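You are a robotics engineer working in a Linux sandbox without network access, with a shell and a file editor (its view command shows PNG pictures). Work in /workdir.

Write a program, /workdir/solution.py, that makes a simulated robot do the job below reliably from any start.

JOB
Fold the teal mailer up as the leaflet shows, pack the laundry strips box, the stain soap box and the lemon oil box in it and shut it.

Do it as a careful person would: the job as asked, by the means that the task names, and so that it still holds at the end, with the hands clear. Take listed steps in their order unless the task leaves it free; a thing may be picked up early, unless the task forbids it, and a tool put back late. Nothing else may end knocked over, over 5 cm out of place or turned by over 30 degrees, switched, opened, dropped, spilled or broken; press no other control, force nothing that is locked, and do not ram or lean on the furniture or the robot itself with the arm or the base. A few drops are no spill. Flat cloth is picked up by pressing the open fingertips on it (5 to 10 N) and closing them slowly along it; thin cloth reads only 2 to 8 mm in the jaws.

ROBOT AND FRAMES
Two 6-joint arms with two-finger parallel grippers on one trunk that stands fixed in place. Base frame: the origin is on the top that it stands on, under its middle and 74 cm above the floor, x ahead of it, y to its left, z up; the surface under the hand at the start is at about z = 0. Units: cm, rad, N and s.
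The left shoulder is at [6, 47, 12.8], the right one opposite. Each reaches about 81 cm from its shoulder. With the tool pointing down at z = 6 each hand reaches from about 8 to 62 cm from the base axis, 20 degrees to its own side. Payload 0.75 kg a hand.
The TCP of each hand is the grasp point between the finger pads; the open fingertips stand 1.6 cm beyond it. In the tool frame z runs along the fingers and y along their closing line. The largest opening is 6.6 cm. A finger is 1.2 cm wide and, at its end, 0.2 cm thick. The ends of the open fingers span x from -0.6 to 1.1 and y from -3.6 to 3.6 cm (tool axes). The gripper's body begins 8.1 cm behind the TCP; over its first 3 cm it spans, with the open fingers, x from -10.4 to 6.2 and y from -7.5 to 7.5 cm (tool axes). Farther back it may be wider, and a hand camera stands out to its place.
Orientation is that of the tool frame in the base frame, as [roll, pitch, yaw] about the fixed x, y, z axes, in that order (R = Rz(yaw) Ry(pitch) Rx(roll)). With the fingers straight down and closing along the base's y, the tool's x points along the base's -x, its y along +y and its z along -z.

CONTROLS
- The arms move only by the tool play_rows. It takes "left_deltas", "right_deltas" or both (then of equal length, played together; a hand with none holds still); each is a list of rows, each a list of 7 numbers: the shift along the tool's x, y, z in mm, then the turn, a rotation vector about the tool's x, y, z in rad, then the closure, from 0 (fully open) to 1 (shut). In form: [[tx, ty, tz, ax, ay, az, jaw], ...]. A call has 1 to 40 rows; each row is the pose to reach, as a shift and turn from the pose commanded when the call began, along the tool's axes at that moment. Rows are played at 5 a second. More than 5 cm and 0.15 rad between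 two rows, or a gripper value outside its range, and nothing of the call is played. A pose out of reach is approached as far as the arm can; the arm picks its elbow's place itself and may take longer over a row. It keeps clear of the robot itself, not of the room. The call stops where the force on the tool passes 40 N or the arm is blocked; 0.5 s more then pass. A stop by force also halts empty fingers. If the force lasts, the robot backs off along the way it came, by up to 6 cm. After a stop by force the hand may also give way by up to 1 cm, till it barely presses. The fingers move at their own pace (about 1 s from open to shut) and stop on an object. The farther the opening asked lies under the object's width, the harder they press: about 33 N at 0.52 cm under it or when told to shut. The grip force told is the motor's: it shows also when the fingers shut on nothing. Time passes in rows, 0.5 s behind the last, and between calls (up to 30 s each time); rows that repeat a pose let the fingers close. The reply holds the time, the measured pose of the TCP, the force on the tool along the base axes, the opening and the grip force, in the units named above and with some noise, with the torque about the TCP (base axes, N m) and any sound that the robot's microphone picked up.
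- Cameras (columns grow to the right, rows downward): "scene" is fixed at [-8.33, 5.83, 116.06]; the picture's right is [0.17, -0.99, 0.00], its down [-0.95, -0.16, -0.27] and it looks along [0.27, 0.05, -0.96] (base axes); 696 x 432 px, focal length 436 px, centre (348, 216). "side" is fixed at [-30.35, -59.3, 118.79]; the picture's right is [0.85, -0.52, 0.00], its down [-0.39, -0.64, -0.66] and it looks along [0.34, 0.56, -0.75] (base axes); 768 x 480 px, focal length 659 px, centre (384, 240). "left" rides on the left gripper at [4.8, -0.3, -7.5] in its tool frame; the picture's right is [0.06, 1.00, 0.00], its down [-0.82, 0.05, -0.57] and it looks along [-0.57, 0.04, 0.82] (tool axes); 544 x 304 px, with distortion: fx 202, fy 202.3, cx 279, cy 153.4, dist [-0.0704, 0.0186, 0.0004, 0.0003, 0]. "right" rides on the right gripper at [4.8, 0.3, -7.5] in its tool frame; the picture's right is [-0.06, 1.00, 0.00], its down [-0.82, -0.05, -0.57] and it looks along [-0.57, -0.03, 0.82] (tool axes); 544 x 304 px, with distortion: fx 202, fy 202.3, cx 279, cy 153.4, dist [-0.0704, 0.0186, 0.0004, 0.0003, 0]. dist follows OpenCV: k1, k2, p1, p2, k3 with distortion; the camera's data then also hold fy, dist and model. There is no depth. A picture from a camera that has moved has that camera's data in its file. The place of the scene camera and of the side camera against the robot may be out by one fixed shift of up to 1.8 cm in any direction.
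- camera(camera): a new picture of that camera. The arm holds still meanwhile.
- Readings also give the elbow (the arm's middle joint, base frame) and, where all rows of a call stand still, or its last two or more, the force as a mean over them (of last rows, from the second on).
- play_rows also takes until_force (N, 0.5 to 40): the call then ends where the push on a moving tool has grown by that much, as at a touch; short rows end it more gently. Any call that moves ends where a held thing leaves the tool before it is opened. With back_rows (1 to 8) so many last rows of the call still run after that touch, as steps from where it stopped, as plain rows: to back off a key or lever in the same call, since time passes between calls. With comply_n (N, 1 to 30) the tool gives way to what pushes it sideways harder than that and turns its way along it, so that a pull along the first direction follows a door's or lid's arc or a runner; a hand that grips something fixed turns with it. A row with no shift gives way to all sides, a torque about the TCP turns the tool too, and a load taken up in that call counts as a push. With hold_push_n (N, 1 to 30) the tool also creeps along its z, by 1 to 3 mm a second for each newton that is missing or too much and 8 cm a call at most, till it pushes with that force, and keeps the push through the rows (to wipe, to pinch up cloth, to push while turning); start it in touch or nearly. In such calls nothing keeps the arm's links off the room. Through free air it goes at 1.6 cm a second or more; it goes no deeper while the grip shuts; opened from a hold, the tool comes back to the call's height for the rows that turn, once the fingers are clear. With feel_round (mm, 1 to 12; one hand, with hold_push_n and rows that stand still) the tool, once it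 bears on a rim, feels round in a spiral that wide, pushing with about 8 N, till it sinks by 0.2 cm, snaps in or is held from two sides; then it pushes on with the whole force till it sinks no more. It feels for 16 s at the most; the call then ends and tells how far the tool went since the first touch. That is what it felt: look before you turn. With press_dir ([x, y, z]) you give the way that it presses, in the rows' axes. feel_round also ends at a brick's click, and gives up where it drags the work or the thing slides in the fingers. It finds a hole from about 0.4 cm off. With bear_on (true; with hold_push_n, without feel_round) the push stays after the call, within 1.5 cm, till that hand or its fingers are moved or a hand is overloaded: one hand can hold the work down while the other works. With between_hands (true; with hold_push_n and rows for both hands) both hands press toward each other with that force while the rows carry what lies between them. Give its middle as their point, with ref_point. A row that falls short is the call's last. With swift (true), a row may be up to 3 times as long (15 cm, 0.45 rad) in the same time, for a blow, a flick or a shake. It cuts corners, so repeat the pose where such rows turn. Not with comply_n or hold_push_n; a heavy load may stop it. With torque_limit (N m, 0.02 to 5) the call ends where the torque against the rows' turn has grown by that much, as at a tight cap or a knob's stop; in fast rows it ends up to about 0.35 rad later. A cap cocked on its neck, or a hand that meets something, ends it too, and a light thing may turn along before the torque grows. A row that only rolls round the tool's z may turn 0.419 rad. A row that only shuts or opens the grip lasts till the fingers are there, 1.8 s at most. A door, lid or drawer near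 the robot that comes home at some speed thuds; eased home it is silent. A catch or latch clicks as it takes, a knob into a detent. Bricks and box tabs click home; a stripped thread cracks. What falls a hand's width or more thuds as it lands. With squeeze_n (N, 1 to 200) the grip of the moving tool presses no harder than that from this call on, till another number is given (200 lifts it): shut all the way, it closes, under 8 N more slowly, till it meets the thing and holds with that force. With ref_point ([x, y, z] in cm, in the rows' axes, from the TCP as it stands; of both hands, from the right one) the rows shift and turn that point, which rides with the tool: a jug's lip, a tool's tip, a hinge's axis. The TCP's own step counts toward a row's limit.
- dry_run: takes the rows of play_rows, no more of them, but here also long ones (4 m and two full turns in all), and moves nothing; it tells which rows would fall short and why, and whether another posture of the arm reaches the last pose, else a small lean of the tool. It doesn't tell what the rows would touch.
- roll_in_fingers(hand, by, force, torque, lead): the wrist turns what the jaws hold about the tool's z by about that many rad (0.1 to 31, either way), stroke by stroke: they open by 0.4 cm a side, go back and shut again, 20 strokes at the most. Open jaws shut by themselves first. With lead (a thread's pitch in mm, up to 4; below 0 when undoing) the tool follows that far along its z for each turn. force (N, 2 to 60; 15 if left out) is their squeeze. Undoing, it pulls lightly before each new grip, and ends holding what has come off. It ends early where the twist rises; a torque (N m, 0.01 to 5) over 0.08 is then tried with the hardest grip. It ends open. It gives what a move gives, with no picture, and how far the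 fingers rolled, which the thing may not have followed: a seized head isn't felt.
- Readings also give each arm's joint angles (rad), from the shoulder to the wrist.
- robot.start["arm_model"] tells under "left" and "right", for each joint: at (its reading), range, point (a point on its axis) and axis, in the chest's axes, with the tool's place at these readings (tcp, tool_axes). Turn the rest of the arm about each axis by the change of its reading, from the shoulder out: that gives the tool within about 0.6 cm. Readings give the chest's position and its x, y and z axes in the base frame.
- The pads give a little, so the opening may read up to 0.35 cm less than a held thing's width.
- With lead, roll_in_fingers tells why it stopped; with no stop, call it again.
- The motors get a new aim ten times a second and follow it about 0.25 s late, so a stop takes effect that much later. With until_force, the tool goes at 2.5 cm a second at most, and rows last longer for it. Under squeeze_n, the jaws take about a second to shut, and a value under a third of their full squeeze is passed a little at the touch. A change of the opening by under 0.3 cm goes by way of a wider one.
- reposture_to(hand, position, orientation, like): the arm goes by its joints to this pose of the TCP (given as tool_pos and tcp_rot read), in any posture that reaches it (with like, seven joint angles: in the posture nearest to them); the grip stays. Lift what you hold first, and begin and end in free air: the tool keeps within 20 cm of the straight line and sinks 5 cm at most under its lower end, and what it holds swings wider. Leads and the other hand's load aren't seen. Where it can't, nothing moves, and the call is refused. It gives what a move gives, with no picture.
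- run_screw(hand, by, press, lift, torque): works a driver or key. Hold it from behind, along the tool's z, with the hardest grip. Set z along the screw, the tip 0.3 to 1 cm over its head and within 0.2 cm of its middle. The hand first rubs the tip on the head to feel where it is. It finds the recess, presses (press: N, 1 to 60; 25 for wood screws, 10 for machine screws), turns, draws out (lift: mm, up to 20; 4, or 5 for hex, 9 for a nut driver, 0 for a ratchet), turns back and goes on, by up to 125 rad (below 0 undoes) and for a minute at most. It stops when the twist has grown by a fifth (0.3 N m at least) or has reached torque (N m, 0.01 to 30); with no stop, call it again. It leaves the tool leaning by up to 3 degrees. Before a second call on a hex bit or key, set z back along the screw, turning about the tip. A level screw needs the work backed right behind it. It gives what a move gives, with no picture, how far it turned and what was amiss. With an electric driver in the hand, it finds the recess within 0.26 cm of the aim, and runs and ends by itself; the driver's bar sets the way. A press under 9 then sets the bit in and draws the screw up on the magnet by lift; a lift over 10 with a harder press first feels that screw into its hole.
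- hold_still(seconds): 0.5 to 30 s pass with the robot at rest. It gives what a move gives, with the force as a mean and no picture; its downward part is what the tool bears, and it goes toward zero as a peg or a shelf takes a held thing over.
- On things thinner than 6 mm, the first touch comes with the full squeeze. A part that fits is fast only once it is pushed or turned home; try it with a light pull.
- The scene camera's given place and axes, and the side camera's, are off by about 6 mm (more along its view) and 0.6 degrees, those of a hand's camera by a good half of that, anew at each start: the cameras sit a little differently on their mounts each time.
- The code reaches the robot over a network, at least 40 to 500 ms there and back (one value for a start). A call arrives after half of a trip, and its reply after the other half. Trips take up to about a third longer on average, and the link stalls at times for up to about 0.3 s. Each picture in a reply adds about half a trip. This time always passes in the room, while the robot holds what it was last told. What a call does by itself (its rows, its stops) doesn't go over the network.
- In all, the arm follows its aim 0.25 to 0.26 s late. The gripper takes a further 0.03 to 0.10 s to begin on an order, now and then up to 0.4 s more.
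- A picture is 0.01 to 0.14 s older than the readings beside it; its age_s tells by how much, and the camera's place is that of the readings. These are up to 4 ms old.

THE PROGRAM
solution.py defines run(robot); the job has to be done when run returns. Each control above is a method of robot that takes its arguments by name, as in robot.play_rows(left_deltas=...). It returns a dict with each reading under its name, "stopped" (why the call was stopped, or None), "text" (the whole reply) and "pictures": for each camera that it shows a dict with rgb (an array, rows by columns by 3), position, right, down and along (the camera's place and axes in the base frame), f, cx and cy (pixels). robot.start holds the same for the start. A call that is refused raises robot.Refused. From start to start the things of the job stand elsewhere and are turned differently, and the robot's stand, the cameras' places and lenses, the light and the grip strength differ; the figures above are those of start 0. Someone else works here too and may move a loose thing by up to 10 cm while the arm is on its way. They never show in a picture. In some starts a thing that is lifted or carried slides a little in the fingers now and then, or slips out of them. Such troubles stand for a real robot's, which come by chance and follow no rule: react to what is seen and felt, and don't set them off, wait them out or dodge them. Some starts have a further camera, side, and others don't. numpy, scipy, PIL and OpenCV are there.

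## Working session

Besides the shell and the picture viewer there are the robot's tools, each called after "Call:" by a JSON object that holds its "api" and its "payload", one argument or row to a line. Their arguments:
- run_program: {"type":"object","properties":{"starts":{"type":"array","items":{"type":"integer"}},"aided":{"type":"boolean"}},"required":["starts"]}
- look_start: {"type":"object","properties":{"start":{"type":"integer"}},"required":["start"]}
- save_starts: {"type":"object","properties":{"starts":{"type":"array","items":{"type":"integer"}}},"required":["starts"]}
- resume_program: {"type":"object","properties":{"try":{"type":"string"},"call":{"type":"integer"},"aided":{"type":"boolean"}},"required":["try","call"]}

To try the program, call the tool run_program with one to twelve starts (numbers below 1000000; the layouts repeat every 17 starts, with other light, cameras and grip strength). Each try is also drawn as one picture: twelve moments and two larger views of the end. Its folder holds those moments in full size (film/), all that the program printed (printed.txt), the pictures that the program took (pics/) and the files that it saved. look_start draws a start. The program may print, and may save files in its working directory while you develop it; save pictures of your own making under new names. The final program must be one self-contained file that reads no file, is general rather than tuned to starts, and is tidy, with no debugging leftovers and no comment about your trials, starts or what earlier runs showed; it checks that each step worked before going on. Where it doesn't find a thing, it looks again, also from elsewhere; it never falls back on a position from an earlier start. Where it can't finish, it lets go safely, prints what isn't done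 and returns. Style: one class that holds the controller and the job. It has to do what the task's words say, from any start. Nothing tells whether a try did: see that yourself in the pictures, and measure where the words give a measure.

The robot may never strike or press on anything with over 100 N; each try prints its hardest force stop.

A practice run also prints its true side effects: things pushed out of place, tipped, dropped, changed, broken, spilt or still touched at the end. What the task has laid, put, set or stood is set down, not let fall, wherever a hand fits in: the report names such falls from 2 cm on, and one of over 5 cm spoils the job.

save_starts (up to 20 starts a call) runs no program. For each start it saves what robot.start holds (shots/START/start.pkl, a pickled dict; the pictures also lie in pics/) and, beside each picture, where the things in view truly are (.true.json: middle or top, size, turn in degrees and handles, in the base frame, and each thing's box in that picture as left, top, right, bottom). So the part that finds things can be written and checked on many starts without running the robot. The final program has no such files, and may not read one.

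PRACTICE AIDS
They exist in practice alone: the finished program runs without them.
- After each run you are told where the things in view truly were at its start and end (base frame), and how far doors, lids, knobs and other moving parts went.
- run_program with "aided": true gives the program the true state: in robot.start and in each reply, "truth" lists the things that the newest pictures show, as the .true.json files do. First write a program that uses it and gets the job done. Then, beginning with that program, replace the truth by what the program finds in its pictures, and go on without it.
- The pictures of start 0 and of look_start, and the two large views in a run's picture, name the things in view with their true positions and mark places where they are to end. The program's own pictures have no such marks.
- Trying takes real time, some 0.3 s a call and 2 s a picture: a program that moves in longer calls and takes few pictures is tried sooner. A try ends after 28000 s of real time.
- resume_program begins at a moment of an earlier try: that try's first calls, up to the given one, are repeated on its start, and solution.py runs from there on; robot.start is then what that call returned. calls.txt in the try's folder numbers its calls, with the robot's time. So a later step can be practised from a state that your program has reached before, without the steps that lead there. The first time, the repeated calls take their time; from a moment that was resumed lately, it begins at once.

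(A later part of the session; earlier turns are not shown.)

```bash
cd /workdir; cat src/f_pack.py; cat dev/debug.py; cat build.sh; cat tmp/ed.py; free -m
```

```text
    # -------------------------------------------------------------------------------- the packing

    def spot(self, name, views, anywhere):
        """Looks for a box near where it was last seen, or all over the table; tells whether it shows."""
        centre, span = (vec(6 + 24 * self.ahead, 0), 45) if anywhere else (self.boxes[name], 13)
        box, score = max((self.find_box(name, [view], centre, span, .4, [BOARD_TOP]) for view in views),
                         key=lambda option: option[1])
        if score > .5:
            self.boxes[name] = box
        return score > .5

    def seek(self, name):
        """Looks for a box with all cameras, from new places too while it doesn't show."""
        for attempt in range(8):
            if attempt:
                target = np.r_[self.boxes.get(name, next(iter(self.boxes.values()), self.place))[:2], 0]
                hand = HANDS[(int(target[1] < 0) + (attempt in (3, 6))) % 2]
                postures = self.random.choice(self.viewpoints(hand, target, (30, 40), (55, 75))[0], 6)
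                self.transit(hand, postures[np.argmin(length(postures - self.aim[hand]))], WIDE)
            views = [self.shoot(camera) for camera in ('scene', *HANDS)]
            if (name in self.boxes and self.spot(name, views, False)
                    or (attempt > 1 or name not in self.boxes) and self.spot(name, views, True)):
                return self.boxes[name]
        raise RuntimeError('the box was not found')

    @staticmethod
    def box_grip(name, x, y, yaw, floor, slant):
        """Pose that holds a box across its width, with the camera toward `yaw`."""
        return vec(x, y, floor + BOXES[name].grip), tool(slope(yaw, slant - 90), slope(yaw, 0)), 0.

    def pick_paths(self, name, slant):
        """Hovering and gripping pose over a box, both ways round."""
        (x, y, yaw, top), size = self.boxes[name], BOXES[name].size
        return [[moved(self.box_grip(name, x, y, yaw + half, top - size[2], slant), rise * UP,
                       opening=min(WIDE, size[1] + 2.2)) for rise in (10, 0)] for half in (0, 180)]

    def pick_path(self, hand, name, slant):
        """The easier way round to pick a box, and its slack."""
        return max(((path, self.posture(hand, path)[1]) for path in self.pick_paths(name, slant)),
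                   key=lambda option: option[1])

    def pick(self, hand, name, slant):
        """Comes down on a box, following it with the hand's camera, and grips it; gives the grip's pose."""
        self.approach(hand, self.pick_path(hand, name, slant)[0])
        self.engaged.append(hand)
        for looks in range(5):
            guess = self.boxes[name]
            box, score = self.find_box(name, [self.shoot(hand)], guess, 3, .12, (0, BOARD_TOP))
            if score < .5:
                raise InterruptedError('the box does not show under the hand')
            self.boxes[name] = box
            grip = min((path[1] for path in self.pick_paths(name, slant)),
                       key=lambda pose: abs(pose[1] - self.pose(hand)[1]).sum())
            if looks and length((box - guess)[:2]) < .5:
                break
            self.follow(hand, [moved(grip, 4 * UP)], step=2)
        self.follow(hand, [moved(grip, 2.5 * UP), grip], step=.8)
        if forward(hand, self.joints(hand))[0][2] > grip[0][2] + .55:
            raise InterruptedError('a finger came down on something')
        self.jaws(hand, 0, squeeze=20)
        if not self.holds(hand, name):
            raise InterruptedError('the box is not square in the fingers')
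        return moved(grip, opening=0.)

    def holds(self, hand, name):
        return self.opening[hand] < .1 and abs(self.width(hand) - BOXES[name].size[1] + .15) < .4

    def in_mailer(self, box):
        """A box's u, v and its turn from the mailer's v axis."""
        u, v, _ = self.unplaced(box[:3])
        return vec(u, v, (box[2] - self.place[2]) % 180 - 90)

    def vacancy(self, name):
        """Where across the mailer a box goes, and the height of what it is to lie on."""
        def gap(u):
            return min((abs(u - at) - BOXES[other].size[:2] @ abs(vec(sin(yaw), cos(yaw))) / 2
                        for other, (at, _, yaw) in self.packed.items()), default=np.inf) - box.size[1] / 2

        box = BOXES[name]
        u = box.u if box.lean else max(np.arange(-2, 2, .1), key=gap)
        return u, 2 * MID + (1.7 if gap(u) < .15 else 0)

    def berth(self, name, slant, v=BOX_V):
        """Path down into the mailer; the outer boxes lean so that the hand keeps off the side walls."""
        (u, floor), box = self.vacancy(name), BOXES[name]
        level = self.box_grip(name, u, v, 90, floor + .05, slant)
        down = swung(level, vec(u - np.sign(box.lean) * box.size[1] / 2, 0, floor), V, -box.lean)
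        return [[moved(level, (-u / 3, -2, 10.5))], [moved(down, (0, -.8, 8)), moved(down, 2.5 * UP)], [down]]

    def placing(self, name):
        """Ways to set a box down in the mailer with a grip that can also pick it."""
        card, ways = self.card(), []
        for side, slant in product(SIDES, (15, 28)):
            stages = [[moved(pose, opening=BOXES[name].size[1]) for pose in stage] for stage in self.berth(name, slant)]
            way = self.way(side, stages, cKDTree(card))
            ways.append(way._replace(margin=min(way.margin, self.pick_path(way.hand, name, slant)[1] / 12)))
        return ways, [], card

    def carry(self, hand, name, slant):
        """Takes the gripped box to the mailer, sees how it sits in the fingers by then, and sets it down."""
        box, (u, floor) = BOXES[name], self.vacancy(name)
        self.approach(hand, self.on_table(sum(self.berth(name, slant), [])))
        self.glance()
        tip = forward(hand, self.joints(hand))[0]
        held, score = self.find_box(name, [self.shoot(hand)], tip, 2, .12, tip[2] - box.grip - vec(0, .3, .6))
        slid = self.in_mailer(held)[1] - self.unplaced(tip)[1] if score > .5 else 0
        (over,), near, down = self.berth(name, slant, BOX_V - slid)
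        self.work(hand, near, fragile=True)
        self.work(hand, down, step=.5, fragile=True)
        self.jaws(hand, box.size[1] + (.8 if box.lean else .4))
        self.boxes[name] = np.r_[placed(vec(u, BOX_V, 0)[None], self.place)[0, :2], self.place[2] + 90, floor]
        self.work(hand, [moved(pose, opening=self.opening[hand]) for pose in near[::-1]] + [moved(over, opening=WIDE)])
        self.engaged.remove(hand)
        self.glance()
        lying, score = self.find_box(name, [self.shoot(hand)], self.boxes[name], 3, .12, [floor])
        if score > .4:
            self.packed[name] = self.in_mailer(lying)

    def put_back(self, hand, name, grip):
        """After a mishap: lowers the box to where it was picked, or notes where it left the fingers."""
        self.reposture(hand, self.joints(hand))
        point, rotation, _ = self.pose(hand)
        if self.holds(hand, name):
            self.follow(hand, [(np.maximum(point, (-np.inf, -np.inf, 11)), rotation, 0.)], fragile=True)
            self.approach(hand, [moved(grip, 10 * UP), grip])
            self.follow(hand, [grip], step=.8, fragile=True)
        else:
            self.boxes[name][:2] = point[:2]

    def pack(self, name):
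        room = self.room

        def step(_):
            box = self.seek(name)
            if (abs(self.in_mailer(box)[:2]) < (HALF_U, HALF_V)).all():
                self.packed[name] = self.in_mailer(box)
                return
            self.room = np.minimum(room, length(ROOM_POINTS - (*box[:2], 0)) - 6)
            way, = self.arrange(lambda: self.placing(name))
            self.room = room
            hand, slant = way.hand, 90 + np.degrees(np.arcsin(way.stages[0][0][1][2, 2]))
            self.make_room(way)
            grip = self.pick(hand, name, slant)
            try:
                self.follow(hand, [moved(grip, 10 * UP)], fragile=True)
                self.carry(hand, name, slant)
            except self.snags:
                self.put_back(hand, name, grip)
                raise

        self.pursue(step, lambda: name in self.packed, tries=7)
        self.room = room

    # ------------------------------------------------------------------------------ the whole job

    def steps(self):
        names = {1: 'right', -1: 'left'}
        return [('find the blank and pull it into the open', self.survey),
                ('lift the front wall off the table', self.prise_front),
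                ('raise the back wall', self.raise_back),
                ('raise the front wall', self.raise_front),
                *((f'fold in the {names[side]} {end} ear', partial(self.fold_ear, end, side))
                  for side in SIDES for end in ('back', 'front')),
                *((f'fold the {names[side]} side wall', partial(self.fold_side, side)) for side in SIDES),
                *((f'pack the {name} box', partial(self.pack, name)) for name in BOXES),
                ('fold the tuck flap', self.crease_tuck),
                *((f'fold the {names[side]} wing', partial(self.crease_wing, side)) for side in SIDES),
                ('shut the lid', self.shut_lid)]

    def run(self):
        steps = self.steps()
        for number, (_, step) in enumerate(steps):
            try:
                step()
            except (RuntimeError, *self.snags) as failure:
                self.let_go()
                print(f'Stopped, since {failure}. Not done:', '; '.join(what for what, _ in steps[number:]))
                return
        print('The mailer is folded, packed and shut.')


def run(robot):
    MailerJob(robot).run()
import sys, json, pickle, time, traceback, os, builtins
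sys.path.insert(0,'/workdir/dev')
import importlib, job
from job import *
np.set_printoptions(precision=2,suppress=True,linewidth=170)
LONG={'front':'front wall','back':'back wall','lid':'lid','tuck':'tuck flap'}; SH={'front':'F','back':'B','lid':'Lid','tuck':'Tk'}
for s,n in((1,'right'),(-1,'left')):
    c=n[0].upper()
    for k,l,sh in(('outer','outer wall',c+'o'),('top','wall top',c+'t'),('inner','inner wall',c+'i'),('front ear','front ear','e'+c+'F'),('back ear','back ear','e'+c+'B'),('wing','lid wing','w'+c)):
        LONG[k,s]=f'{n} {l}'; SH[k,s]=sh
KEEP=('picture','camera','read')
class Debug(MailerJob):
    def __init__(s,robot,out='log.txt'):
        super().__init__(robot); s.n=0; s.T={}; s.out=open(out,'w'); s.records=[]; s.fresh={}; s.t0=time.process_time(); s.told={}; s.pics=[]; s.calls=[]
        job.print=s.log
        s.note(robot.start)
    def log(s,*a): builtins.print(s.n,*a,file=s.out,flush=True)
    def note(s,r):
        for t in r.get('truth') or []: s.T[t['name']]=t; s.fresh[t['name']]=t
    def call(s,control,**k):
        try: r=super().call(control,**k)
        except s.robot.Refused as e: s.n+=1; s.log('  REFUSED',control,str(e)[:200]); raise
        s.n+=1; s.note(s.reading); s.calls.append(dict(n=s.n,control=control,reading={kk:v for kk,v in s.reading.items() if kk not in('pictures','text')},aim=dict(s.aim),place=s.place.copy(),errors=s.errors.copy()))
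        if r: s.log('  STOP',control,r[:110],[v for kk,v in s.reading.items() if 'out of reach' in kk])
        if s.reading.get('heard'): s.log('  heard',s.reading['heard'])
        return r
    def shoot(s,camera):
        real=s.robot
        class Tap:
            def camera(_,camera):
                r=real.camera(camera=camera); s.note(r); return r
        s.robot=Tap()
        try: v=super().shoot(camera)
        finally: s.robot=real
        s.n+=1; v['n']=s.n
        s.pics.append(dict(n=s.n,camera=camera,read=v['read'],picture={k:x for k,x in v['picture'].items() if k!='rgb'},png=cv2.imencode('.png',v['picture']['rgb'])[1] if CFG.get('png') else None))
        return v
    def state(s): return dict(place=s.place.copy(),angle=dict(s.angle),errors=s.errors.copy())
    def report(s,tag):
        m=s.fresh.get('teal mailer') or s.T.get('teal mailer'); t=''
        if m:
            d=vec(*m['centre'][:2],m['yaw'])-s.place; d[2]=wrap(d[2]); t=f" off {d[0]:.1f},{d[1]:.1f},{d[2]:.0f}"+(f" tilt {m['tilt']}" if m['tilt'] else '')
        out=[]
        for k,l in LONG.items():
            tr=s.fresh.get('teal mailer '+l); e=s.angle[k]
            if tr and (abs(tr['now']-e)>6 or abs(tr['now']-s.told.get(k,0))>6): out.append(f"{SH[k]}={e:.0f}/{tr['now']:.0f}"); s.told[k]=tr['now']
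            elif not tr and abs(e-s.told.get(k,0))>8: out.append(f"{SH[k]}={e:.0f}"); s.told[k]=e
        s.log(tag,f"{s.place[0]:.1f},{s.place[1]:.1f},{s.place[2]:.0f}"+t,' '.join(out))
    def track(s,views,unsure=()):
        rec=dict(ns=[v['n'] for v in views],before=s.state(),unsure=unsure,truth=dict(s.fresh)); s.records.append(rec)
        try: super().track(views,unsure)
        finally:
            rec['after']=s.state(); s.report('look' if not s.engaged and len(s.watching)==2 else ' glance')
            if CFG.get('cheat'):
                for k,l in LONG.items():
                    tr=s.fresh.get('teal mailer '+l)
                    if tr and abs(tr['now']-s.angle[k])>CFG['cheat']: s.log('  CHEAT',SH[k],f"{s.angle[k]:.0f}->{tr['now']:.0f}"); s.angle[k]=tr['now']
            s.fresh={}
    def fit(s,views,*a,learn=False,**k):
        rec=dict(ns=[v['n'] for v in views],before=s.state(),truth=dict(s.fresh),learn=True)
        r=super().fit(views,*a,learn=learn,**k)
        if learn:
            s.records.append(rec); rec['after']=s.state(); s.report(f'calib {r[0]} {r[1]:.2f}'); s.fresh={}
            if CFG.get('verbose'): s.log('  L',s.errors[:12],'\n    R',s.errors[12:24],'\n    S',s.errors[24:])
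        return r
    def free_way(s,hand,*a,**k):
        r=super().free_way(hand,*a,**k)
        if r[1]>.3: s.log(f'  tight transit {hand} {-r[1]:.1f}')
        return r
    def plan(s,works,holds,*a):
        st,ways,ex=super().plan(works,holds,*a); p=s.place if st is None else st
        s.log('  plan','stay' if st is None else st,f'c{ex:.1f}',*[f"{w.hand}#{[id(x) for x in L].index(id(w))}/{len(L)} m{w.margin:.1f} r{s.reach(w,p[None])[0]:.1f}" for w,L in zip(ways,(works,holds))])
        return st,ways,ex
    def take_hold(s,way,push):
        super().take_hold(way,push); s.log('   hold',way.hand[0],way.stages[2][-1][0],way.stages[2][-1][1][:,2],'w',s.width(way.hand),'F',np.round(s.reading[way.hand+'_force']))
    def slide(s,goal):
        a=s.place; super().slide(goal); s.log('   slid',a,'->',s.place,'for',goal)
    def follow(s,hand,path,push=0,*a,**k):
        super().follow(hand,path,push,*a,**k)
        if CFG.get('verbose'): s.ts(hand)
    def ts(s,hand,tag=''):
        M=turn(UP,s.place[2]); P,R=forward(hand,s.joints(hand))[:2]; a,Ra,_=s.pose(hand)
        s.log('   ',tag,hand[0],np.round((P-s.place*(1,1,0))@M,1),'err',np.round((P-a)@M,2),'r',np.round(Rotation.from_matrix(R@Ra.T).as_rotvec(degrees=True)@M,1),'F',np.round(vec(*s.reading[hand+'_force'])@M),'w',s.width(hand),'g',s.reading[hand+'_gripper_force'],'F=',s.T.get('teal mailer front wall',{}).get('now'),s.T.get('teal mailer',{}).get('centre'),s.T.get('teal mailer',{}).get('yaw'))
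    def snap(s,name,*cams):
        ims=[cv2.resize(s.robot.camera(camera=c)['pictures'][c]['rgb'][...,::-1],(544,304)) for c in cams]; s.n+=len(cams); cv2.imwrite(name+'.png',np.hstack(ims))
    def find_box(s,name,views,centre,span,step,floors):
        b,sc=super().find_box(name,views,centre,span,step,floors); t=s.T.get(name+' box')
        if span<5 or CFG.get('verbose'): s.log('  box',name,views[0]['camera'],b,f'{sc:.2f}',*(('off',vec(*t['centre'][:2],t['yaw'],t['foot_top_z'][1])-b) if t else ()))
        return b,sc
    def save(s,name):
        d={k:v for k,v in s.__dict__.items() if k not in('robot','out','records','pics','calls','reading','survey_views','t0','snags')}
        if d['room'] is not None: d['room']=d['room'].astype(np.float16)
        pickle.dump(d,open(name,'wb'))
    def load(s,name):
        s.__dict__.update(pickle.load(open(name,'rb'))); s.room=s.room.astype(float); s.room=np.pad(s.room,((0,0),(0,0),(0,ROOM_CELLS[2]-s.room.shape[2])),'edge'); s.ahead=1 if s.hand_at[1]=='right' else -1; s.known=s.known if len(s.known)>1 else {'lid':2.*(s.angle['back']>20),**{(k,sd):a for k,a in FINISHED.items() for sd in s.latched}}; s.scene_eye=vec(-8,6,116) if s.scene_eye is None else s.scene_eye
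    def steps(s):
        def wrapped(i,what,f):
            def g():
                if i: s.save(f'cp{i:02d}.pkl')
                s.log(f'== {i} {what}  cpu {time.process_time()-s.t0:.0f}')
                f()
            return what,g
        L=[wrapped(i,*x) for i,x in enumerate(super().steps())]
        return L[CFG.get('first',0):CFG.get('last',99)+1]
CFG={}
def main(robot):
    CFG.clear(); CFG.update(json.load(open('/workdir/dev/cfg.json')))
    for job_ in CFG.pop('jobs',[]):
        run,n=job_['at']; t=[float(l.split()[1]) for l in open(f'/workdir/runs/{run}/calls.txt') if l.split()[0]==str(n)][0]
        if abs(t-robot.start['time_s'])<job_.get('tol',1.5): CFG.update(job_); CFG['load']=f"/workdir/runs/{run}/cp{job_['cp']:02d}.pkl"; CFG.setdefault('first',job_['cp']); CFG['n']=n
    b=Debug(robot)
    try:
        if CFG.get('load'): b.load(CFG['load']); b.n=CFG.get('n',b.n); b.look()
        if CFG.get('exp'): exec(open(CFG['exp']).read(),dict(globals(),b=b))
        else: b.run()
        b.save(f"cp{min(CFG.get('last',98)+1,99):02d}.pkl")
    except Exception: b.log(traceback.format_exc()[-1500:])
    b.log(f'cpu {time.process_time()-b.t0:.0f}')
    pickle.dump((b.records,b.pics,b.calls),open('records.pkl','wb'))
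#!/bin/bash
cd /workdir; cat src/[a-f]_*.py > dev/job.py; python3 -m py_compile dev/job.py
import glob
def sub(old,new,count=1):
    hits=[p for p in sorted(glob.glob('/workdir/src/*.py')) if old in open(p).read()]
    assert len(hits)==1 and (count!=1 or open(hits[0]).read().count(old)==1),(len(hits),old[:80])
    s=open(hits[0]).read(); open(hits[0],'w').write(s.replace(old,new))
def method(name,new):
    """replace a whole method"""
    import re
    for p in sorted(glob.glob('/workdir/src/*.py')):
        s=open(p).read(); m=re.search(r'(    @staticmethod\n)?    def '+name+r'\(.*?(?=\n    def |\n    @static|\n    # ---|\n\ndef |\Z)',s,re.S)
        if m: open(p,'w').write(s[:m.start()]+(new.strip('\n')+'\n' if new else '')+s[m.end()+(0 if new else 1):]); return
    raise KeyError(name)
               total        used        free      shared  buff/cache   available
Mem:            3984         340        3143          13         733        3643
Swap:              0           0           0
```

```bash
cd /workdir; cat tmp/pr.py; head -60 runs/083_start25/log.txt; cat tmp/w2.py; cat tmp/sum.py
```

```text
import sys,pickle; sys.path.insert(0,'/workdir/dev')
from job import *
_,_,calls=pickle.load(open(f'/workdir/runs/{sys.argv[1]}/records.pkl','rb')); h=sys.argv[2]
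for c in calls:
    if int(sys.argv[3])<=c['n']<=int(sys.argv[4]) and c['control']=='play_rows':
        r=c['reading']; q=np.degrees(np.delete(r[h+'_joint angles'],2))*JOINT_SIGN[h]+c['errors'][ERRORS_OF[h]][:6]; M=turn(UP,c['place'][2]); P,R=forward(h,q)[:2]
        p=(P-c['place']*(1,1,0))@M; z=R[:,2]@M; f=vec(*r[h+'_force'])@M; t=vec(*r[h+'_wrist_torque'])@M; T={x['name']:x for x in r['truth']}
        print(c['n'],f"v{p[1]:.2f} z{p[2]:.2f} lean{np.degrees(np.arcsin(z[1])):.1f},{np.degrees(np.arcsin(z[0])):.1f} f{f[1]:.0f},{f[2]:.0f} t{t[0]:.2f} w{r[h+'_grip_width']} g{r[h+'_gripper_force']}",T.get('teal mailer front wall',{}).get('now'))
0 == 0 find the blank and pull it into the open  cpu 0
21 calib 1219 0.22 8.5,25.8,-60 off -0.0,0.0,-1 
21   plan [ 28.5   15.   -59.85] c1.0 left#6/8 m1.9 r1.9
27  glance 8.5,25.7,-60 off -0.0,0.1,-1 
31    hold l [-6.   2.   0.3] [-0.43 -0.26 -0.87] w 0.0 F [ 1. -1.  5.]
40 look 24.4,16.1,-57 off -0.2,-0.3,-1 
40    slid [  8.55  25.75 -59.85] -> [ 24.42  16.09 -56.9 ] for [ 28.5   15.   -59.85]
40   plan stay c0.6 left#6/8 m1.9 r1.4
45 look 24.4,16.1,-57 off -0.2,-0.3,-1 
45   plan stay c0.6 left#6/8 m1.9 r1.4
70 calib 1975 0.28 24.3,16.0,-57 off -0.1,-0.2,-1 
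73 look 24.3,16.0,-57 off -0.1,-0.2,-1 
73 == 1 lift the front wall off the table  cpu 52
73   plan [ 28.5   15.   -57.34] c1.0 left#4/8 m1.9 r1.9
78  glance 24.3,16.0,-57 off -0.1,-0.2,-1 
82    hold l [0.  2.  0.3] [-0.36 -0.35 -0.87] w 0.0 F [ 2. -3.  3.]
91 look 26.7,15.3,-57 off -0.1,-0.2,-0 
91    slid [ 24.27  15.99 -57.34] -> [ 26.68  15.31 -56.74] for [ 28.5   15.   -57.34]
91   plan stay c0.9 left#4/8 m1.9 r1.9
96  glance 26.6,15.3,-57 off -0.0,-0.2,-0 
129 look 27.1,15.7,-57 off -0.0,-0.2,-0 
129   plan stay c0.9 left#4/8 m1.9 r1.9
134  glance 27.1,15.7,-57 off -0.0,-0.2,-0 
166 look 27.7,16.1,-57 off -0.1,-0.2,-1 
166   plan stay c0.9 left#4/8 m1.9 r1.9
171  glance 27.7,16.1,-57 off -0.1,-0.2,-1 
203 look 28.2,16.5,-57 off -0.0,-0.2,-0 
203   plan [ 28.5   12.5  -56.76] c1.0 left#4/8 m1.9 r1.9
208  glance 28.2,16.6,-57 off -0.0,-0.3,-0 
212    hold r [6.  2.  0.3] [-0.43  0.25 -0.87] w 0.0 F [0. 1. 2.]
220 look 27.9,13.3,-57 off -0.1,-0.3,-1 
220    slid [ 28.25  16.52 -56.76] -> [ 27.94  13.29 -57.29] for [ 28.5   12.5  -56.76]
220   plan stay c1.0 left#6/8 m1.9 r1.8
225  glance 27.9,13.3,-57 off -0.1,-0.3,-1 
258 look 28.4,13.7,-58 off -0.1,-0.2,-1 
258   plan stay c1.0 left#6/8 m1.9 r1.9
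263  glance 28.5,13.7,-58 off -0.2,-0.2,-1 
296 look 29.0,14.0,-58 off -0.1,-0.2,-1 
296   plan stay c1.0 left#4/8 m1.9 r1.9
301  glance 29.0,14.0,-58 off -0.1,-0.2,-1 
333 look 29.6,14.5,-58 off -0.1,-0.3,-1 
333   plan stay c1.0 left#4/8 m1.9 r1.9
338  glance 29.6,14.4,-58 off -0.1,-0.2,-1 
371 look 30.1,14.8,-58 off -0.0,-0.2,-1 
371   plan stay c1.0 left#6/8 m1.9 r1.9
376  glance 30.2,14.8,-58 off -0.1,-0.2,-1 
408 look 30.7,15.1,-59 off -0.1,-0.3,-0 
408 Stopped, since it did not take in 8 tries. Not done: lift the front wall off the table; raise the back wall; raise the front wall; fold in the right back ear; fold in the right front ear; fold in the left back ear; fold in the left front ear; fold the right side wall; fold the left side wall; pack the laundry strips box; pack the stain soap box; pack the lemon oil box; fold the tuck flap; fold the right wing; fold the left wing; shut the lid
408 cpu 78
import sys,pickle,re; sys.path.insert(0,'/workdir/dev')
from job import *
for run in sys.argv[1:]:
    recs,_,calls=pickle.load(open(f'/workdir/runs/{run}/records.pkl','rb')); L=open(f'/workdir/runs/{run}/log.txt').read()
    a,b=(int(re.search(rf'(\d+) == {k} ',L).group(1)) for k in (14,16)); T={}; prev=0; t0=0
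    for c in calls:
        r=c['reading']; old=dict(T); T.update({x['name'][12:]:x for x in r['truth']}); dt=r['time_s']-t0; t0=r['time_s']
        if a<c['n']<b and c['control']=='play_rows' and dt>6.5:
            rec=[x for x in recs if x['ns'][-1]<c['n']][-1]['after']; an=rec['angle']; m=old['']; d=(vec(*m['centre'][:2],0)-rec['place']*(1,1,0))@turn(UP,m['yaw']); mv=(vec(*T['']['centre'])-m['centre'])@turn(UP,m['yaw'])
            print(run[4:],c['n'],f"dt{dt:.1f} est B{an['back']:.1f} L{an['lid']:.0f} true B{old['back wall']['now']} L{old['lid']['now']} off {d[0]:.1f},{d[1]:.1f},{wrap(m['yaw']-rec['place'][2]):.1f} | after B{T['back wall']['now']} L{T['lid']['now']} wR{T['right lid wing']['now']} wL{T['left lid wing']['now']} moved {mv[0]:.1f},{mv[1]:.1f},{T['']['yaw']-m['yaw']:.0f} w",r['left_grip_width'],r['right_grip_width'],f"at {rec['place'].round()}")
import sys,glob,re
for r in sorted(glob.glob(f'/workdir/runs/{sys.argv[1]}_start*'),key=lambda p:int(p.split('start')[-1])):
    n=int(r.split('start')[-1]); out=[]; step=None; looks=0
    try: L=open(r+'/log.txt').read().splitlines()
    except FileNotFoundError: print(n,'no log'); continue
    for l in L:
        m=re.match(r'(\d+) == (\d+)',l); c=l.split()[0] if l.split() else ''
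        if m: step=m.group(2); out.append(f'|{step}@{c}')
        elif 'slid ' in l: out.append('>')
        elif 'STOP' in l and 'left the tool' not in l: out.append(f'[{c} '+re.sub(r'.*\): ','',l)[:38]+']')
        elif 'afresh' in l and 'stopped' not in l: out.append(f'[{c} '+l.split('afresh: ')[1][:38]+']')
        elif 'REFUSED' in l: out.append('R')
        elif re.match(r'\d+ look',l): out.append('.')
        elif re.search('Stopped|Traceback|folded, packed|Looking again|met something|Leaving',l): out.append(' <<'+l[:90]+'>>')
    print(f'{n}(L{n%17})',''.join(out))
```

```bash
cd /workdir; python tmp/w2.py runs/083_start{18,21,28,32,33} 2>&1 | head -60; python tmp/w2.py 083_start{18,21,28,32,33} 2>&1 | head -60; grep -n -A200 "== 13" runs/083_start28/log.txt | head -120
```

```text
Traceback (most recent call last):
  File "/workdir/tmp/w2.py", line 4, in <module>
    recs,_,calls=pickle.load(open(f'/workdir/runs/{run}/records.pkl','rb')); L=open(f'/workdir/runs/{run}/log.txt').read()
                             ~~~~^^^^^^^^^^^^^^^^^^^^^^^^^^^^^^^^^^^^^^^^^
FileNotFoundError: [Errno 2] No such file or directory: '/workdir/runs/runs/083_start18/records.pkl'
start18 762 dt8.9 est B88.8 L2 true B86.5 L3.9 off 0.3,-0.3,-0.3 | after B86.5 L2.0 wR172.0 wL0.0 moved -0.1,-0.0,-1 w 0.71 0.84 at [-21.  -5.  89.]
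start18 814 dt8.9 est B91.2 L2 true B89.8 L2.4 off 0.4,-0.4,-0.4 | after B89.8 L1.4 wR96.4 wL172.0 moved 0.0,-0.1,0 w 0.82 0.75 at [-21.   2.  90.]
start21 831 dt9.2 est B87.6 L2 true B84.7 L5.8 off 0.2,-0.2,-0.3 | after B84.7 L12.3 wR34.9 wL0.1 moved -0.4,0.1,0 w 0.83 0.29 at [  29.    8. -105.]
start21 863 dt8.7 est B94.5 L2 true B91.1 L6.8 off 0.2,-0.1,-0.4 | after B91.1 L2.5 wR172.0 wL0.1 moved -0.1,0.1,0 w 0.85 0.77 at [  29.    8. -106.]
start21 915 dt8.8 est B93.1 L2 true B90.6 L4.4 off -0.1,-0.5,-0.2 | after B90.6 L3.0 wR96.6 wL172.0 moved 0.2,-0.0,0 w 0.74 0.84 at [ 36.   5. -60.]
start28 658 dt8.8 est B89.6 L2 true B84.1 L8.5 off 0.1,-0.1,0.1 | after B84.1 L18.8 wR31.5 wL0.1 moved -0.5,0.4,0 w 0.86 0.27 at [  36.  -10. -105.]
start28 687 dt8.8 est B92.5 L2 true B91.1 L12.0 off -0.0,-0.1,-0.2 | after B91.1 L5.5 wR172.0 wL0.1 moved 0.1,0.1,0 w 0.87 0.79 at [  36.  -10. -108.]
start28 742 dt9.3 est B93.8 L2 true B88.3 L8.5 off -0.2,-0.2,-1.2 | after B88.3 L15.2 wR97.3 wL26.5 moved 0.2,0.2,0 w 0.31 0.85 at [ 33. -13. -90.]
start28 773 dt9.4 est B97.4 L2 true B89.7 L11.9 off 0.0,-0.2,0.0 | after B89.7 L15.4 wR97.3 wL28.1 moved 0.3,0.2,-1 w 0.3 0.85 at [ 32. -13. -82.]
start28 804 dt9.3 est B99.2 L2 true B90.4 L11.7 off -0.2,-0.7,-0.2 | after B90.4 L12.5 wR97.3 wL29.5 moved 0.4,0.2,0 w 0.3 0.82 at [ 32. -14. -80.]
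start28 837 dt9.3 est B99.1 L2 true B90.3 L12.0 off -0.1,-0.7,-0.2 | after B90.3 L5.0 wR97.2 wL172.0 moved 0.1,0.1,0 w 0.73 0.85 at [ 32. -14. -78.]
start32 640 dt9.0 est B90.9 L2 true B87.2 L6.0 off 0.5,-0.6,-0.1 | after B87.2 L3.3 wR172.0 wL0.0 moved -0.1,-0.0,0 w 0.83 0.82 at [ 36.  -3. -91.]
start32 674 dt9.0 est B90.3 L2 true B88.2 L3.2 off 0.1,-0.7,-0.7 | after B88.2 L3.3 wR96.7 wL172.0 moved -0.1,-0.2,1 w 0.81 0.84 at [ 36.  -3. -90.]
start33 632 dt8.8 est B86.8 L2 true B86.4 L1.3 off -0.6,0.2,0.7 | after B86.4 L0.7 wR172.0 wL0.1 moved 0.1,0.1,0 w 0.85 0.73 at [  36.   -0. -106.]
start33 677 dt8.8 est B90.1 L2 true B90.9 L-0.7 off -0.6,0.3,0.1 | after B90.9 L0.0 wR95.7 wL172.0 moved -0.1,0.0,1 w 0.75 0.84 at [ 36.  -0. -90.]
118:579 == 13 fold the tuck flap  cpu 155
119-579   plan [ 36. -10. -75.] c1.0 right#0/4 m1.1 r1.1 left#7/12 m1.4 r1.4
120-584  glance 35.9,-9.1,-89 off -0.2,-0.1,-1 Tk=9/0
121-587    hold r [ 9.95 -1.3   4.2 ] [ 0.    0.42 -0.91] w 0.82 F [-1.  1.  6.]
122-597 look 35.9,-10.0,-76 off -0.2,0.0,-0 Tk=9/0
123-597    slid [ 35.88  -9.18 -89.23] -> [ 35.89 -10.01 -75.61] for [ 36. -10. -75.]
124-597   plan stay c1.0 right#0/4 m1.1 r1.1 left#7/12 m1.4 r1.4
125-605  glance 35.8,-10.0,-75 off -0.1,0.0,-1 
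126-608    hold l [-9.95  0.5   4.2 ] [ 0.    0.71 -0.71] w 0.84 F [-1.  1. 11.]
127-627 look 36.0,-9.9,-76 off -0.3,0.0,-0 B=90/84 Lid=2/9 Tk=72/70
128-627 == 14 fold the right wing  cpu 161
129-627   plan [  36.  -10. -105.] c1.0 right#0/1 m1.2 r1.2 left#1/6 m1.4 r1.4
130-632  glance 36.0,-10.0,-76 off -0.3,0.1,-0 Lid=2/9
131-635    hold r [9.95 0.5  4.2 ] [ 0.    0.71 -0.71] w 0.85 F [-2. -3.  1.]
132-646 look 35.9,-9.9,-105 off -0.3,-0.1,0 Lid=2/8 wR=-9/-1
133-646    slid [ 35.95  -9.93 -75.73] -> [  35.86   -9.94 -105.33] for [  36.  -10. -105.]
134-646   plan stay c1.0 right#0/1 m1.2 r1.2 left#0/6 m1.9 r1.9
135-654  glance 35.7,-10.1,-105 off -0.1,0.1,0 Lid=2/8
136-657    hold l [-9.95 -1.3   4.2 ] [ 0.    0.42 -0.91] w 0.86 F [-2.  3. 12.]
137-675 look 36.0,-9.8,-107 off -0.4,-0.0,-1 B=91/91 Lid=2/12 Tk=52/68 wR=37/14 wL=6/0
138-675   plan stay c1.0 right#0/1 m1.2 r1.2 left#0/6 m1.8 r1.8
139-683  glance 35.7,-10.0,-108 off -0.1,0.2,-0 Lid=2/12 Tk=52/68 wR=35/14 wL=9/0
140-686    hold l [-9.95 -1.3   4.2 ] [ 0.    0.42 -0.91] w 0.87 F [-3.  4. 11.]
141-704 look 36.2,-10.2,-108 off -0.4,0.1,0 B=94/88 Lid=2/8 wR=106/97
142-704 == 15 fold the left wing  cpu 169
143-704   plan [ 33.5 -12.5 -90. ] c1.0 left#0/1 m1.1 r1.1 right#3/6 m1.2 r1.2
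144-712  glance 36.3,-10.1,-108 off -0.5,-0.0,-0 B=95/88 Lid=2/8 wR=105/97
145-715    hold r [ 9.95 -1.3   4.2 ] [ 0.    0.42 -0.91] w 0.83 F [0. 0. 6.]
146-726 look 33.3,-12.3,-90 off -0.3,-0.1,-1 Lid=2/8 wR=107/97 wL=-6/0
147-726    slid [  36.24  -10.15 -108.03] -> [ 33.27 -12.27 -90.25] for [ 33.5 -12.5 -90. ]
148-726   plan stay c1.0 left#0/1 m1.1 r1.1 right#3/6 m1.3 r1.3
149-738  glance 33.2,-12.6,-90 off -0.2,0.2,-1 Lid=2/8 wR=107/97
150-741    hold r [ 9.95 -1.3   4.2 ] [ 0.    0.42 -0.91] w 0.85 F [-0.  0. 12.]
151-758 look 32.0,-12.7,-82 off -0.3,0.1,0 B=97/90 Lid=2/12 wL=5/11
152-758   plan stay c0.6 left#0/1 m1.1 r0.6 right#3/6 m0.8 r0.8
153-769  glance 31.9,-12.9,-82 off -0.2,0.3,0 B=97/90 Lid=2/12 wL=5/11
154-772    hold r [ 9.95 -1.3   4.2 ] [ 0.    0.42 -0.91] w 0.85 F [ 0. -0. 13.]
155-789 look 31.9,-13.3,-81 off -0.3,0.1,1 B=98/90 Lid=2/12 wL=6/13
156-789   plan stay c0.7 left#0/1 m1.1 r0.8 right#3/6 m0.7 r0.7
157-789   tight transit right -0.6
158-800  glance 32.3,-13.6,-80 off -0.7,0.4,-0 B=99/90 Lid=2/12 wL=6/13
159-803    hold r [ 9.95 -1.3   4.2 ] [ 0.    0.42 -0.91] w 0.82 F [ 0.  1. 13.]
160-816   tight transit right -0.5
161-824 look 31.8,-14.1,-78 off -0.3,0.1,0 B=98/90 Lid=2/12 wL=9/16
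162-824   plan stay c0.7 left#0/1 m1.1 r0.9 right#3/6 m0.7 r0.7
163-833  glance 32.2,-14.2,-78 off -0.7,0.2,-0 B=99/90 Lid=2/12 wL=10/16
164-836    hold r [ 9.95 -1.3   4.2 ] [ 0.    0.42 -0.91] w 0.85 F [ 3.  3. 10.]
165-848   tight transit right -0.6
166-855 look 31.9,-14.4,-78 off -0.3,0.1,-0 Lid=2/8 wL=93/99
167-855 == 16 shut the lid  cpu 182
168-855   plan [ 28.5  -7.5 -60. ] c1.0 left#6/8 m2.7 r1.7
169-860  glance 31.9,-14.4,-78 off -0.3,0.1,0 Lid=2/8
170-863    hold l [-9.95  0.5   4.2 ] [ 0.    0.71 -0.71] w 0.83 F [-1.  0.  4.]
171-874 look 28.5,-7.5,-60 off -0.4,0.2,0 Lid=2/9
172-874    slid [ 31.89 -14.41 -77.95] -> [ 28.45  -7.5  -60.42] for [ 28.5  -7.5 -60. ]
173-874   plan stay c1.0 left#6/8 m2.8 r1.7
174-881  glance 28.4,-7.2,-60 off -0.3,-0.1,-0 Lid=2/9 Tk=75/67
175-888 Stopped, since the lid does not go all the way down. Not done: shut the lid
176-888 cpu 187
```

```bash
cd /workdir; python tmp/pr.py 083_start25 left 97 125; grep -n -A8 "== 1 " runs/083_start18/log.txt | head -12; cat dev/replay.py; cat dev/sham.py
```

```text
97 v-10.44 z0.87 lean5.1,-0.2 f0,1 t0.01 w6.6 g0.1 0.1
98 v-10.47 z0.16 lean5.1,-0.3 f0,8 t-0.23 w6.6 g0.0 0.1
99 v-10.45 z0.17 lean5.1,-0.4 f-0,-1 t-0.06 w6.59 g0.0 0.1
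100 v-10.54 z0.20 lean5.1,-0.2 f-1,12 t-0.35 w6.58 g0.1 0.1
101 v-9.39 z0.18 lean5.0,0.0 f-1,-3 t-0.07 w6.62 g0.0 -0.0
102 v-9.39 z0.18 lean5.0,0.0 f0,15 t-0.47 w6.58 g0.0 -0.0
103 v-9.38 z0.23 lean4.8,0.2 f0,23 t-0.72 w6.56 g0.1 -0.0
104 v-9.33 z0.10 lean3.9,-0.2 f0,21 t-0.61 w6.53 g0.0 -0.0
105 v-9.36 z0.13 lean3.2,0.1 f0,23 t-0.66 w6.53 g0.1 -0.0
106 v-9.35 z0.07 lean2.8,0.0 f-1,21 t-0.70 w6.54 g0.1 -0.0
107 v-9.37 z0.02 lean2.8,-0.1 f0,30 t-0.93 w6.53 g0.1 -0.0
108 v-9.31 z0.06 lean2.5,-0.0 f-0,24 t-0.75 w6.54 g0.1 -0.0
109 v-9.30 z0.06 lean2.3,-0.0 f-1,27 t-0.53 w6.54 g0.0 0.0
110 v-9.33 z0.03 lean2.2,-0.1 f-2,27 t-0.10 w6.54 g0.0 0.0
111 v-9.36 z0.03 lean2.1,0.0 f-0,28 t0.68 w6.54 g0.1 0.0
112 v-9.31 z0.01 lean2.1,0.1 f-2,27 t1.17 w6.51 g15.9 0.1
113 v-9.34 z0.13 lean0.5,-0.0 f-2,26 t1.11 w6.51 g15.4 1.7
114 v-9.33 z0.33 lean-1.9,0.3 f-2,28 t1.21 w6.52 g16.0 4.1
115 v-9.30 z0.57 lean-6.6,0.1 f-2,25 t1.14 w6.52 g15.8 8.5
116 v-9.19 z0.96 lean-12.3,-0.1 f-1,27 t1.26 w6.51 g15.7 14.1
117 v-8.60 z0.99 lean-18.2,-0.3 f2,19 t0.45 w4.97 g0.0 0.1
118 v-8.41 z1.35 lean-27.4,-0.3 f2,32 t0.66 w4.88 g0.0 0.1
119 v-8.06 z1.78 lean-39.4,-0.2 f2,27 t0.46 w4.83 g0.0 0.1
120 v-7.57 z2.26 lean-54.0,-0.2 f1,25 t0.22 w4.75 g0.1 0.1
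121 v-8.94 z1.79 lean-28.0,-0.2 f-0,-2 t-0.10 w5.02 g0.1 0.1
122 v-8.92 z1.81 lean-27.7,0.1 f1,-2 t-0.02 w6.63 g0.0 0.1
124 v-4.99 z9.45 lean-27.7,-0.0 f0,-2 t-0.05 w6.63 g0.1 0.1
27:120 == 1 lift the front wall off the table  cpu 56
28-120   plan stay c0.6 right#6/8 m1.9 r0.6
29-124  glance -25.2,-19.0,51 off 0.1,0.5,-0 
30-158 look -25.8,-18.5,51 off 0.0,0.5,-0 F=19/19
31-158 == 2 raise the back wall  cpu 59
32-158   plan [-19.  -17.5  75. ] c0.4 right#50/80 m2.4 r0.4 left#91/160 m1.2 r0.8
33-163  glance -25.8,-18.5,51 off -0.0,0.5,-0 
34-166    hold r [ 5.   -9.25  3.1 ] [-0.47  0.61 -0.64] w 0.32 F [-0. -2.  3.]
35-179 look -21.6,-16.9,75 off 0.1,0.4,-1 F=25/26
import sys; sys.path.insert(0,'/workdir/dev')
from debug import *
import glob
class Rob:
    class Refused(Exception): pass
def open_run(name):
    d=glob.glob(f'/workdir/runs/{name}*')[0]; R=pickle.load(open(d+'/records.pkl','rb')); recs,pics=R[:2]
    files=[f for f in sorted(glob.glob(d+'/pics/*.png'),key=lambda f:int(os.path.basename(f).split('_')[0])) if not os.path.basename(f).startswith('000')]
    files=files[len(files)-len(pics):]
    for p,f in zip(pics,files): assert f.endswith(p['camera']+'.png'),(f,p['camera']); p['file']=f
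    r=Rob(); r.start=pickle.load(open('/workdir/shots/0/start.pkl','rb')); b=Debug(r,'/dev/null'); b.out=sys.stdout
    b.P={p['n']:p for p in pics}; b.recs=recs; b.dir=d; b.calls=R[2] if len(R)>2 else None
    cps=sorted(glob.glob(d+'/cp*.pkl'))
    if cps: b.load(cps[-1])
    return b
def view(b,n):
    p=b.P[n]; pic=dict(p['picture'],rgb=cv2.imread(p['file'])[...,::-1].copy())
    b.robot.camera=lambda camera: dict(pictures={camera:pic})
    v=MailerJob.shoot(b,p['camera']); v['read']=p['read']; v['n']=n; v['stand']=b.camera_stand(v,b.errors); return v
def restore(b,st): b.place=st['place'].copy(); b.angle=dict(st['angle']); b.errors=st['errors'].copy()
def draw(b,v,scale=1):
    im=v['picture']['rgb'][...,::-1].copy(); im=cv2.resize(im,None,fx=scale,fy=scale,interpolation=cv2.INTER_CUBIC)
    _,_,line,px,_=b.expected_edges(v,panel_frames(b.angle))
    for q,l in zip(px,line): cv2.circle(im,tuple(np.int32(np.clip((q+.5)*scale,-9,9999))),1,(0,255,255) if l else (0,0,255),-1)
    return im
"""kinematics-only run of the job: no pictures, every step takes"""
import sys; sys.path.insert(0,'/workdir/dev')
from debug import *
class Robot:
    class Refused(Exception): pass
    def __init__(s,i):
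        s.start=pickle.load(open(f'/workdir/shots/{i}/start.pkl','rb')); s.truth=json.load(open(f'/workdir/shots/{i}/pics/000_scene.true.json'))['things']
        s.l={k:v for k,v in s.start.items() if k!='pictures'}; s.l['truth']=s.truth; s.p={}; s.held=.2; s.low=99
    def camera(s,camera): return dict(pictures=s.start['pictures'],truth=s.truth)
    def set(s,h,p,R,like):
        s.p[h]=p,R; q,sl=inverse(h,(p+1.6*R[:,2])[None],R[None]); like=np.degrees(np.delete(like,2))*JOINT_SIGN[h]; k=np.argmin(length(q[:,0]-like))
        if sl[k,0]<-3 or abs(q[k,0]-like).max()>35: s.job.log('  !! slack',h,sl[k,0].round(),q[k,0].round(),like.round())
        s.l[h+'_joint angles']=np.insert(np.radians(q[k,0]*JOINT_SIGN[h]),2,0)
    def reposture_to(s,hand,position,orientation,like): s.set(hand,vec(*position),Rotation.from_euler('xyz',orientation).as_matrix(),like); return dict(s.l)
    def play_rows(s,squeeze_n=None,**k):
        for h in HANDS:
            if h+'_deltas' in k:
                p,R=s.p[h]; D=np.array(k[h+'_deltas']); d=np.diff(np.r_[np.zeros((1,7)),D],axis=0)
                if length(d[:,:3]).max()>50 or length(d[:,3:6]).max()>.15 and (Rotation.from_rotvec(D[1:,3:6])*Rotation.from_rotvec(D[:-1,3:6]).inv()).magnitude().max(initial=length(D[0,3:6]))>.15: s.job.log('  !! rows too long')
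                for r in D: s.set(h,p+R@r[:3]/10,R@Rotation.from_rotvec(r[3:6]).as_matrix(),s.l[h+'_joint angles'])
                s.l[h+'_grip_width']=max(6.6*(1-r[6]),s.held if squeeze_n==20 or s.l[h+'_grip_width']==s.held else .2); s.l[h+'_grip_width']=6.45 if squeeze_n==18 else s.l[h+'_grip_width']; s.l[h+'_gripper_force']=16; s.l['heard']='click' if squeeze_n==8 else None
        return dict(s.l)
class Sham(Debug):
    def track(s,views,unsure=()): s.n+=0
    def shoot(s,camera):
        if s.room is None: return super().shoot(camera)
        s.n+=1; return dict(camera=camera)
    def fit(s,views,*a,learn=False,**k): return (999,.1) if learn else MailerJob.fit(s,views,*a,**k)
    def locate(s,*a):
        if s.room is None: return super().locate(*a)
    def note_bare_table(s,views):
        if s.room is None: super().note_bare_table(views)
    def map_room(s,trusted=True):
        if s.room is None:
            super().map_room(False); cells=ROOM_CORNER+CELL*np.stack(np.indices(ROOM_CELLS),-1); sg=1 if s.place[1]>0 else -1
            solid=((6+sg*(cells[...,0]-6)<-8)|(6+sg*(cells[...,0]-6)>64))&(cells[...,2]<3)
            for t in s.robot.truth:
                if 'mailer' not in t['name'] and 'size' in t: solid|=(abs((cells-t['centre'])@turn(UP,t.get('yaw',0)))[...,:2]<vec(*t['size'][:2])/2+.6).all(-1)&(cells[...,2]<t['foot_top_z'][1]+1)
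            solid|=length(cells[...,:2])<3.5
            for x,y,r in FEET: solid|=(length(cells[...,:2]-(x,y))<r)&(cells[...,2]<7)
            s.room=CELL*(ndimage.distance_transform_edt(~solid)-ndimage.distance_transform_edt(solid)+solid-.5)
    def find_box(s,name,views,centre,span,step,floors):
        if span==2 or span==3 and len(floors)==1: return vec(*centre[:2],s.place[2]+90,2),1
        t=s.T[name+' box']; s.robot.held=t['size'][1]-.15; return vec(*t['centre'][:2],t['yaw'],t['foot_top_z'][1]),1
if __name__=='__main__':
    i=int(sys.argv[1]); os.makedirs(f'/workdir/tmp/sham{i}',exist_ok=True); os.chdir(f'/workdir/tmp/sham{i}')
    r=Robot(i); b=r.job=Sham(r)
    if len(sys.argv)>2:
        b.load(sys.argv[2]); CFG['first']=int(sys.argv[2][-6:-4])
        for h in HANDS: b.reposture(h,b.aim[h])
    CFG['last']=int(os.environ.get('LAST',99))
    try: b.run()
    except Exception: b.log(traceback.format_exc()[-1200:])
    b.log(f'cpu {time.process_time()-b.t0:.0f}')
```

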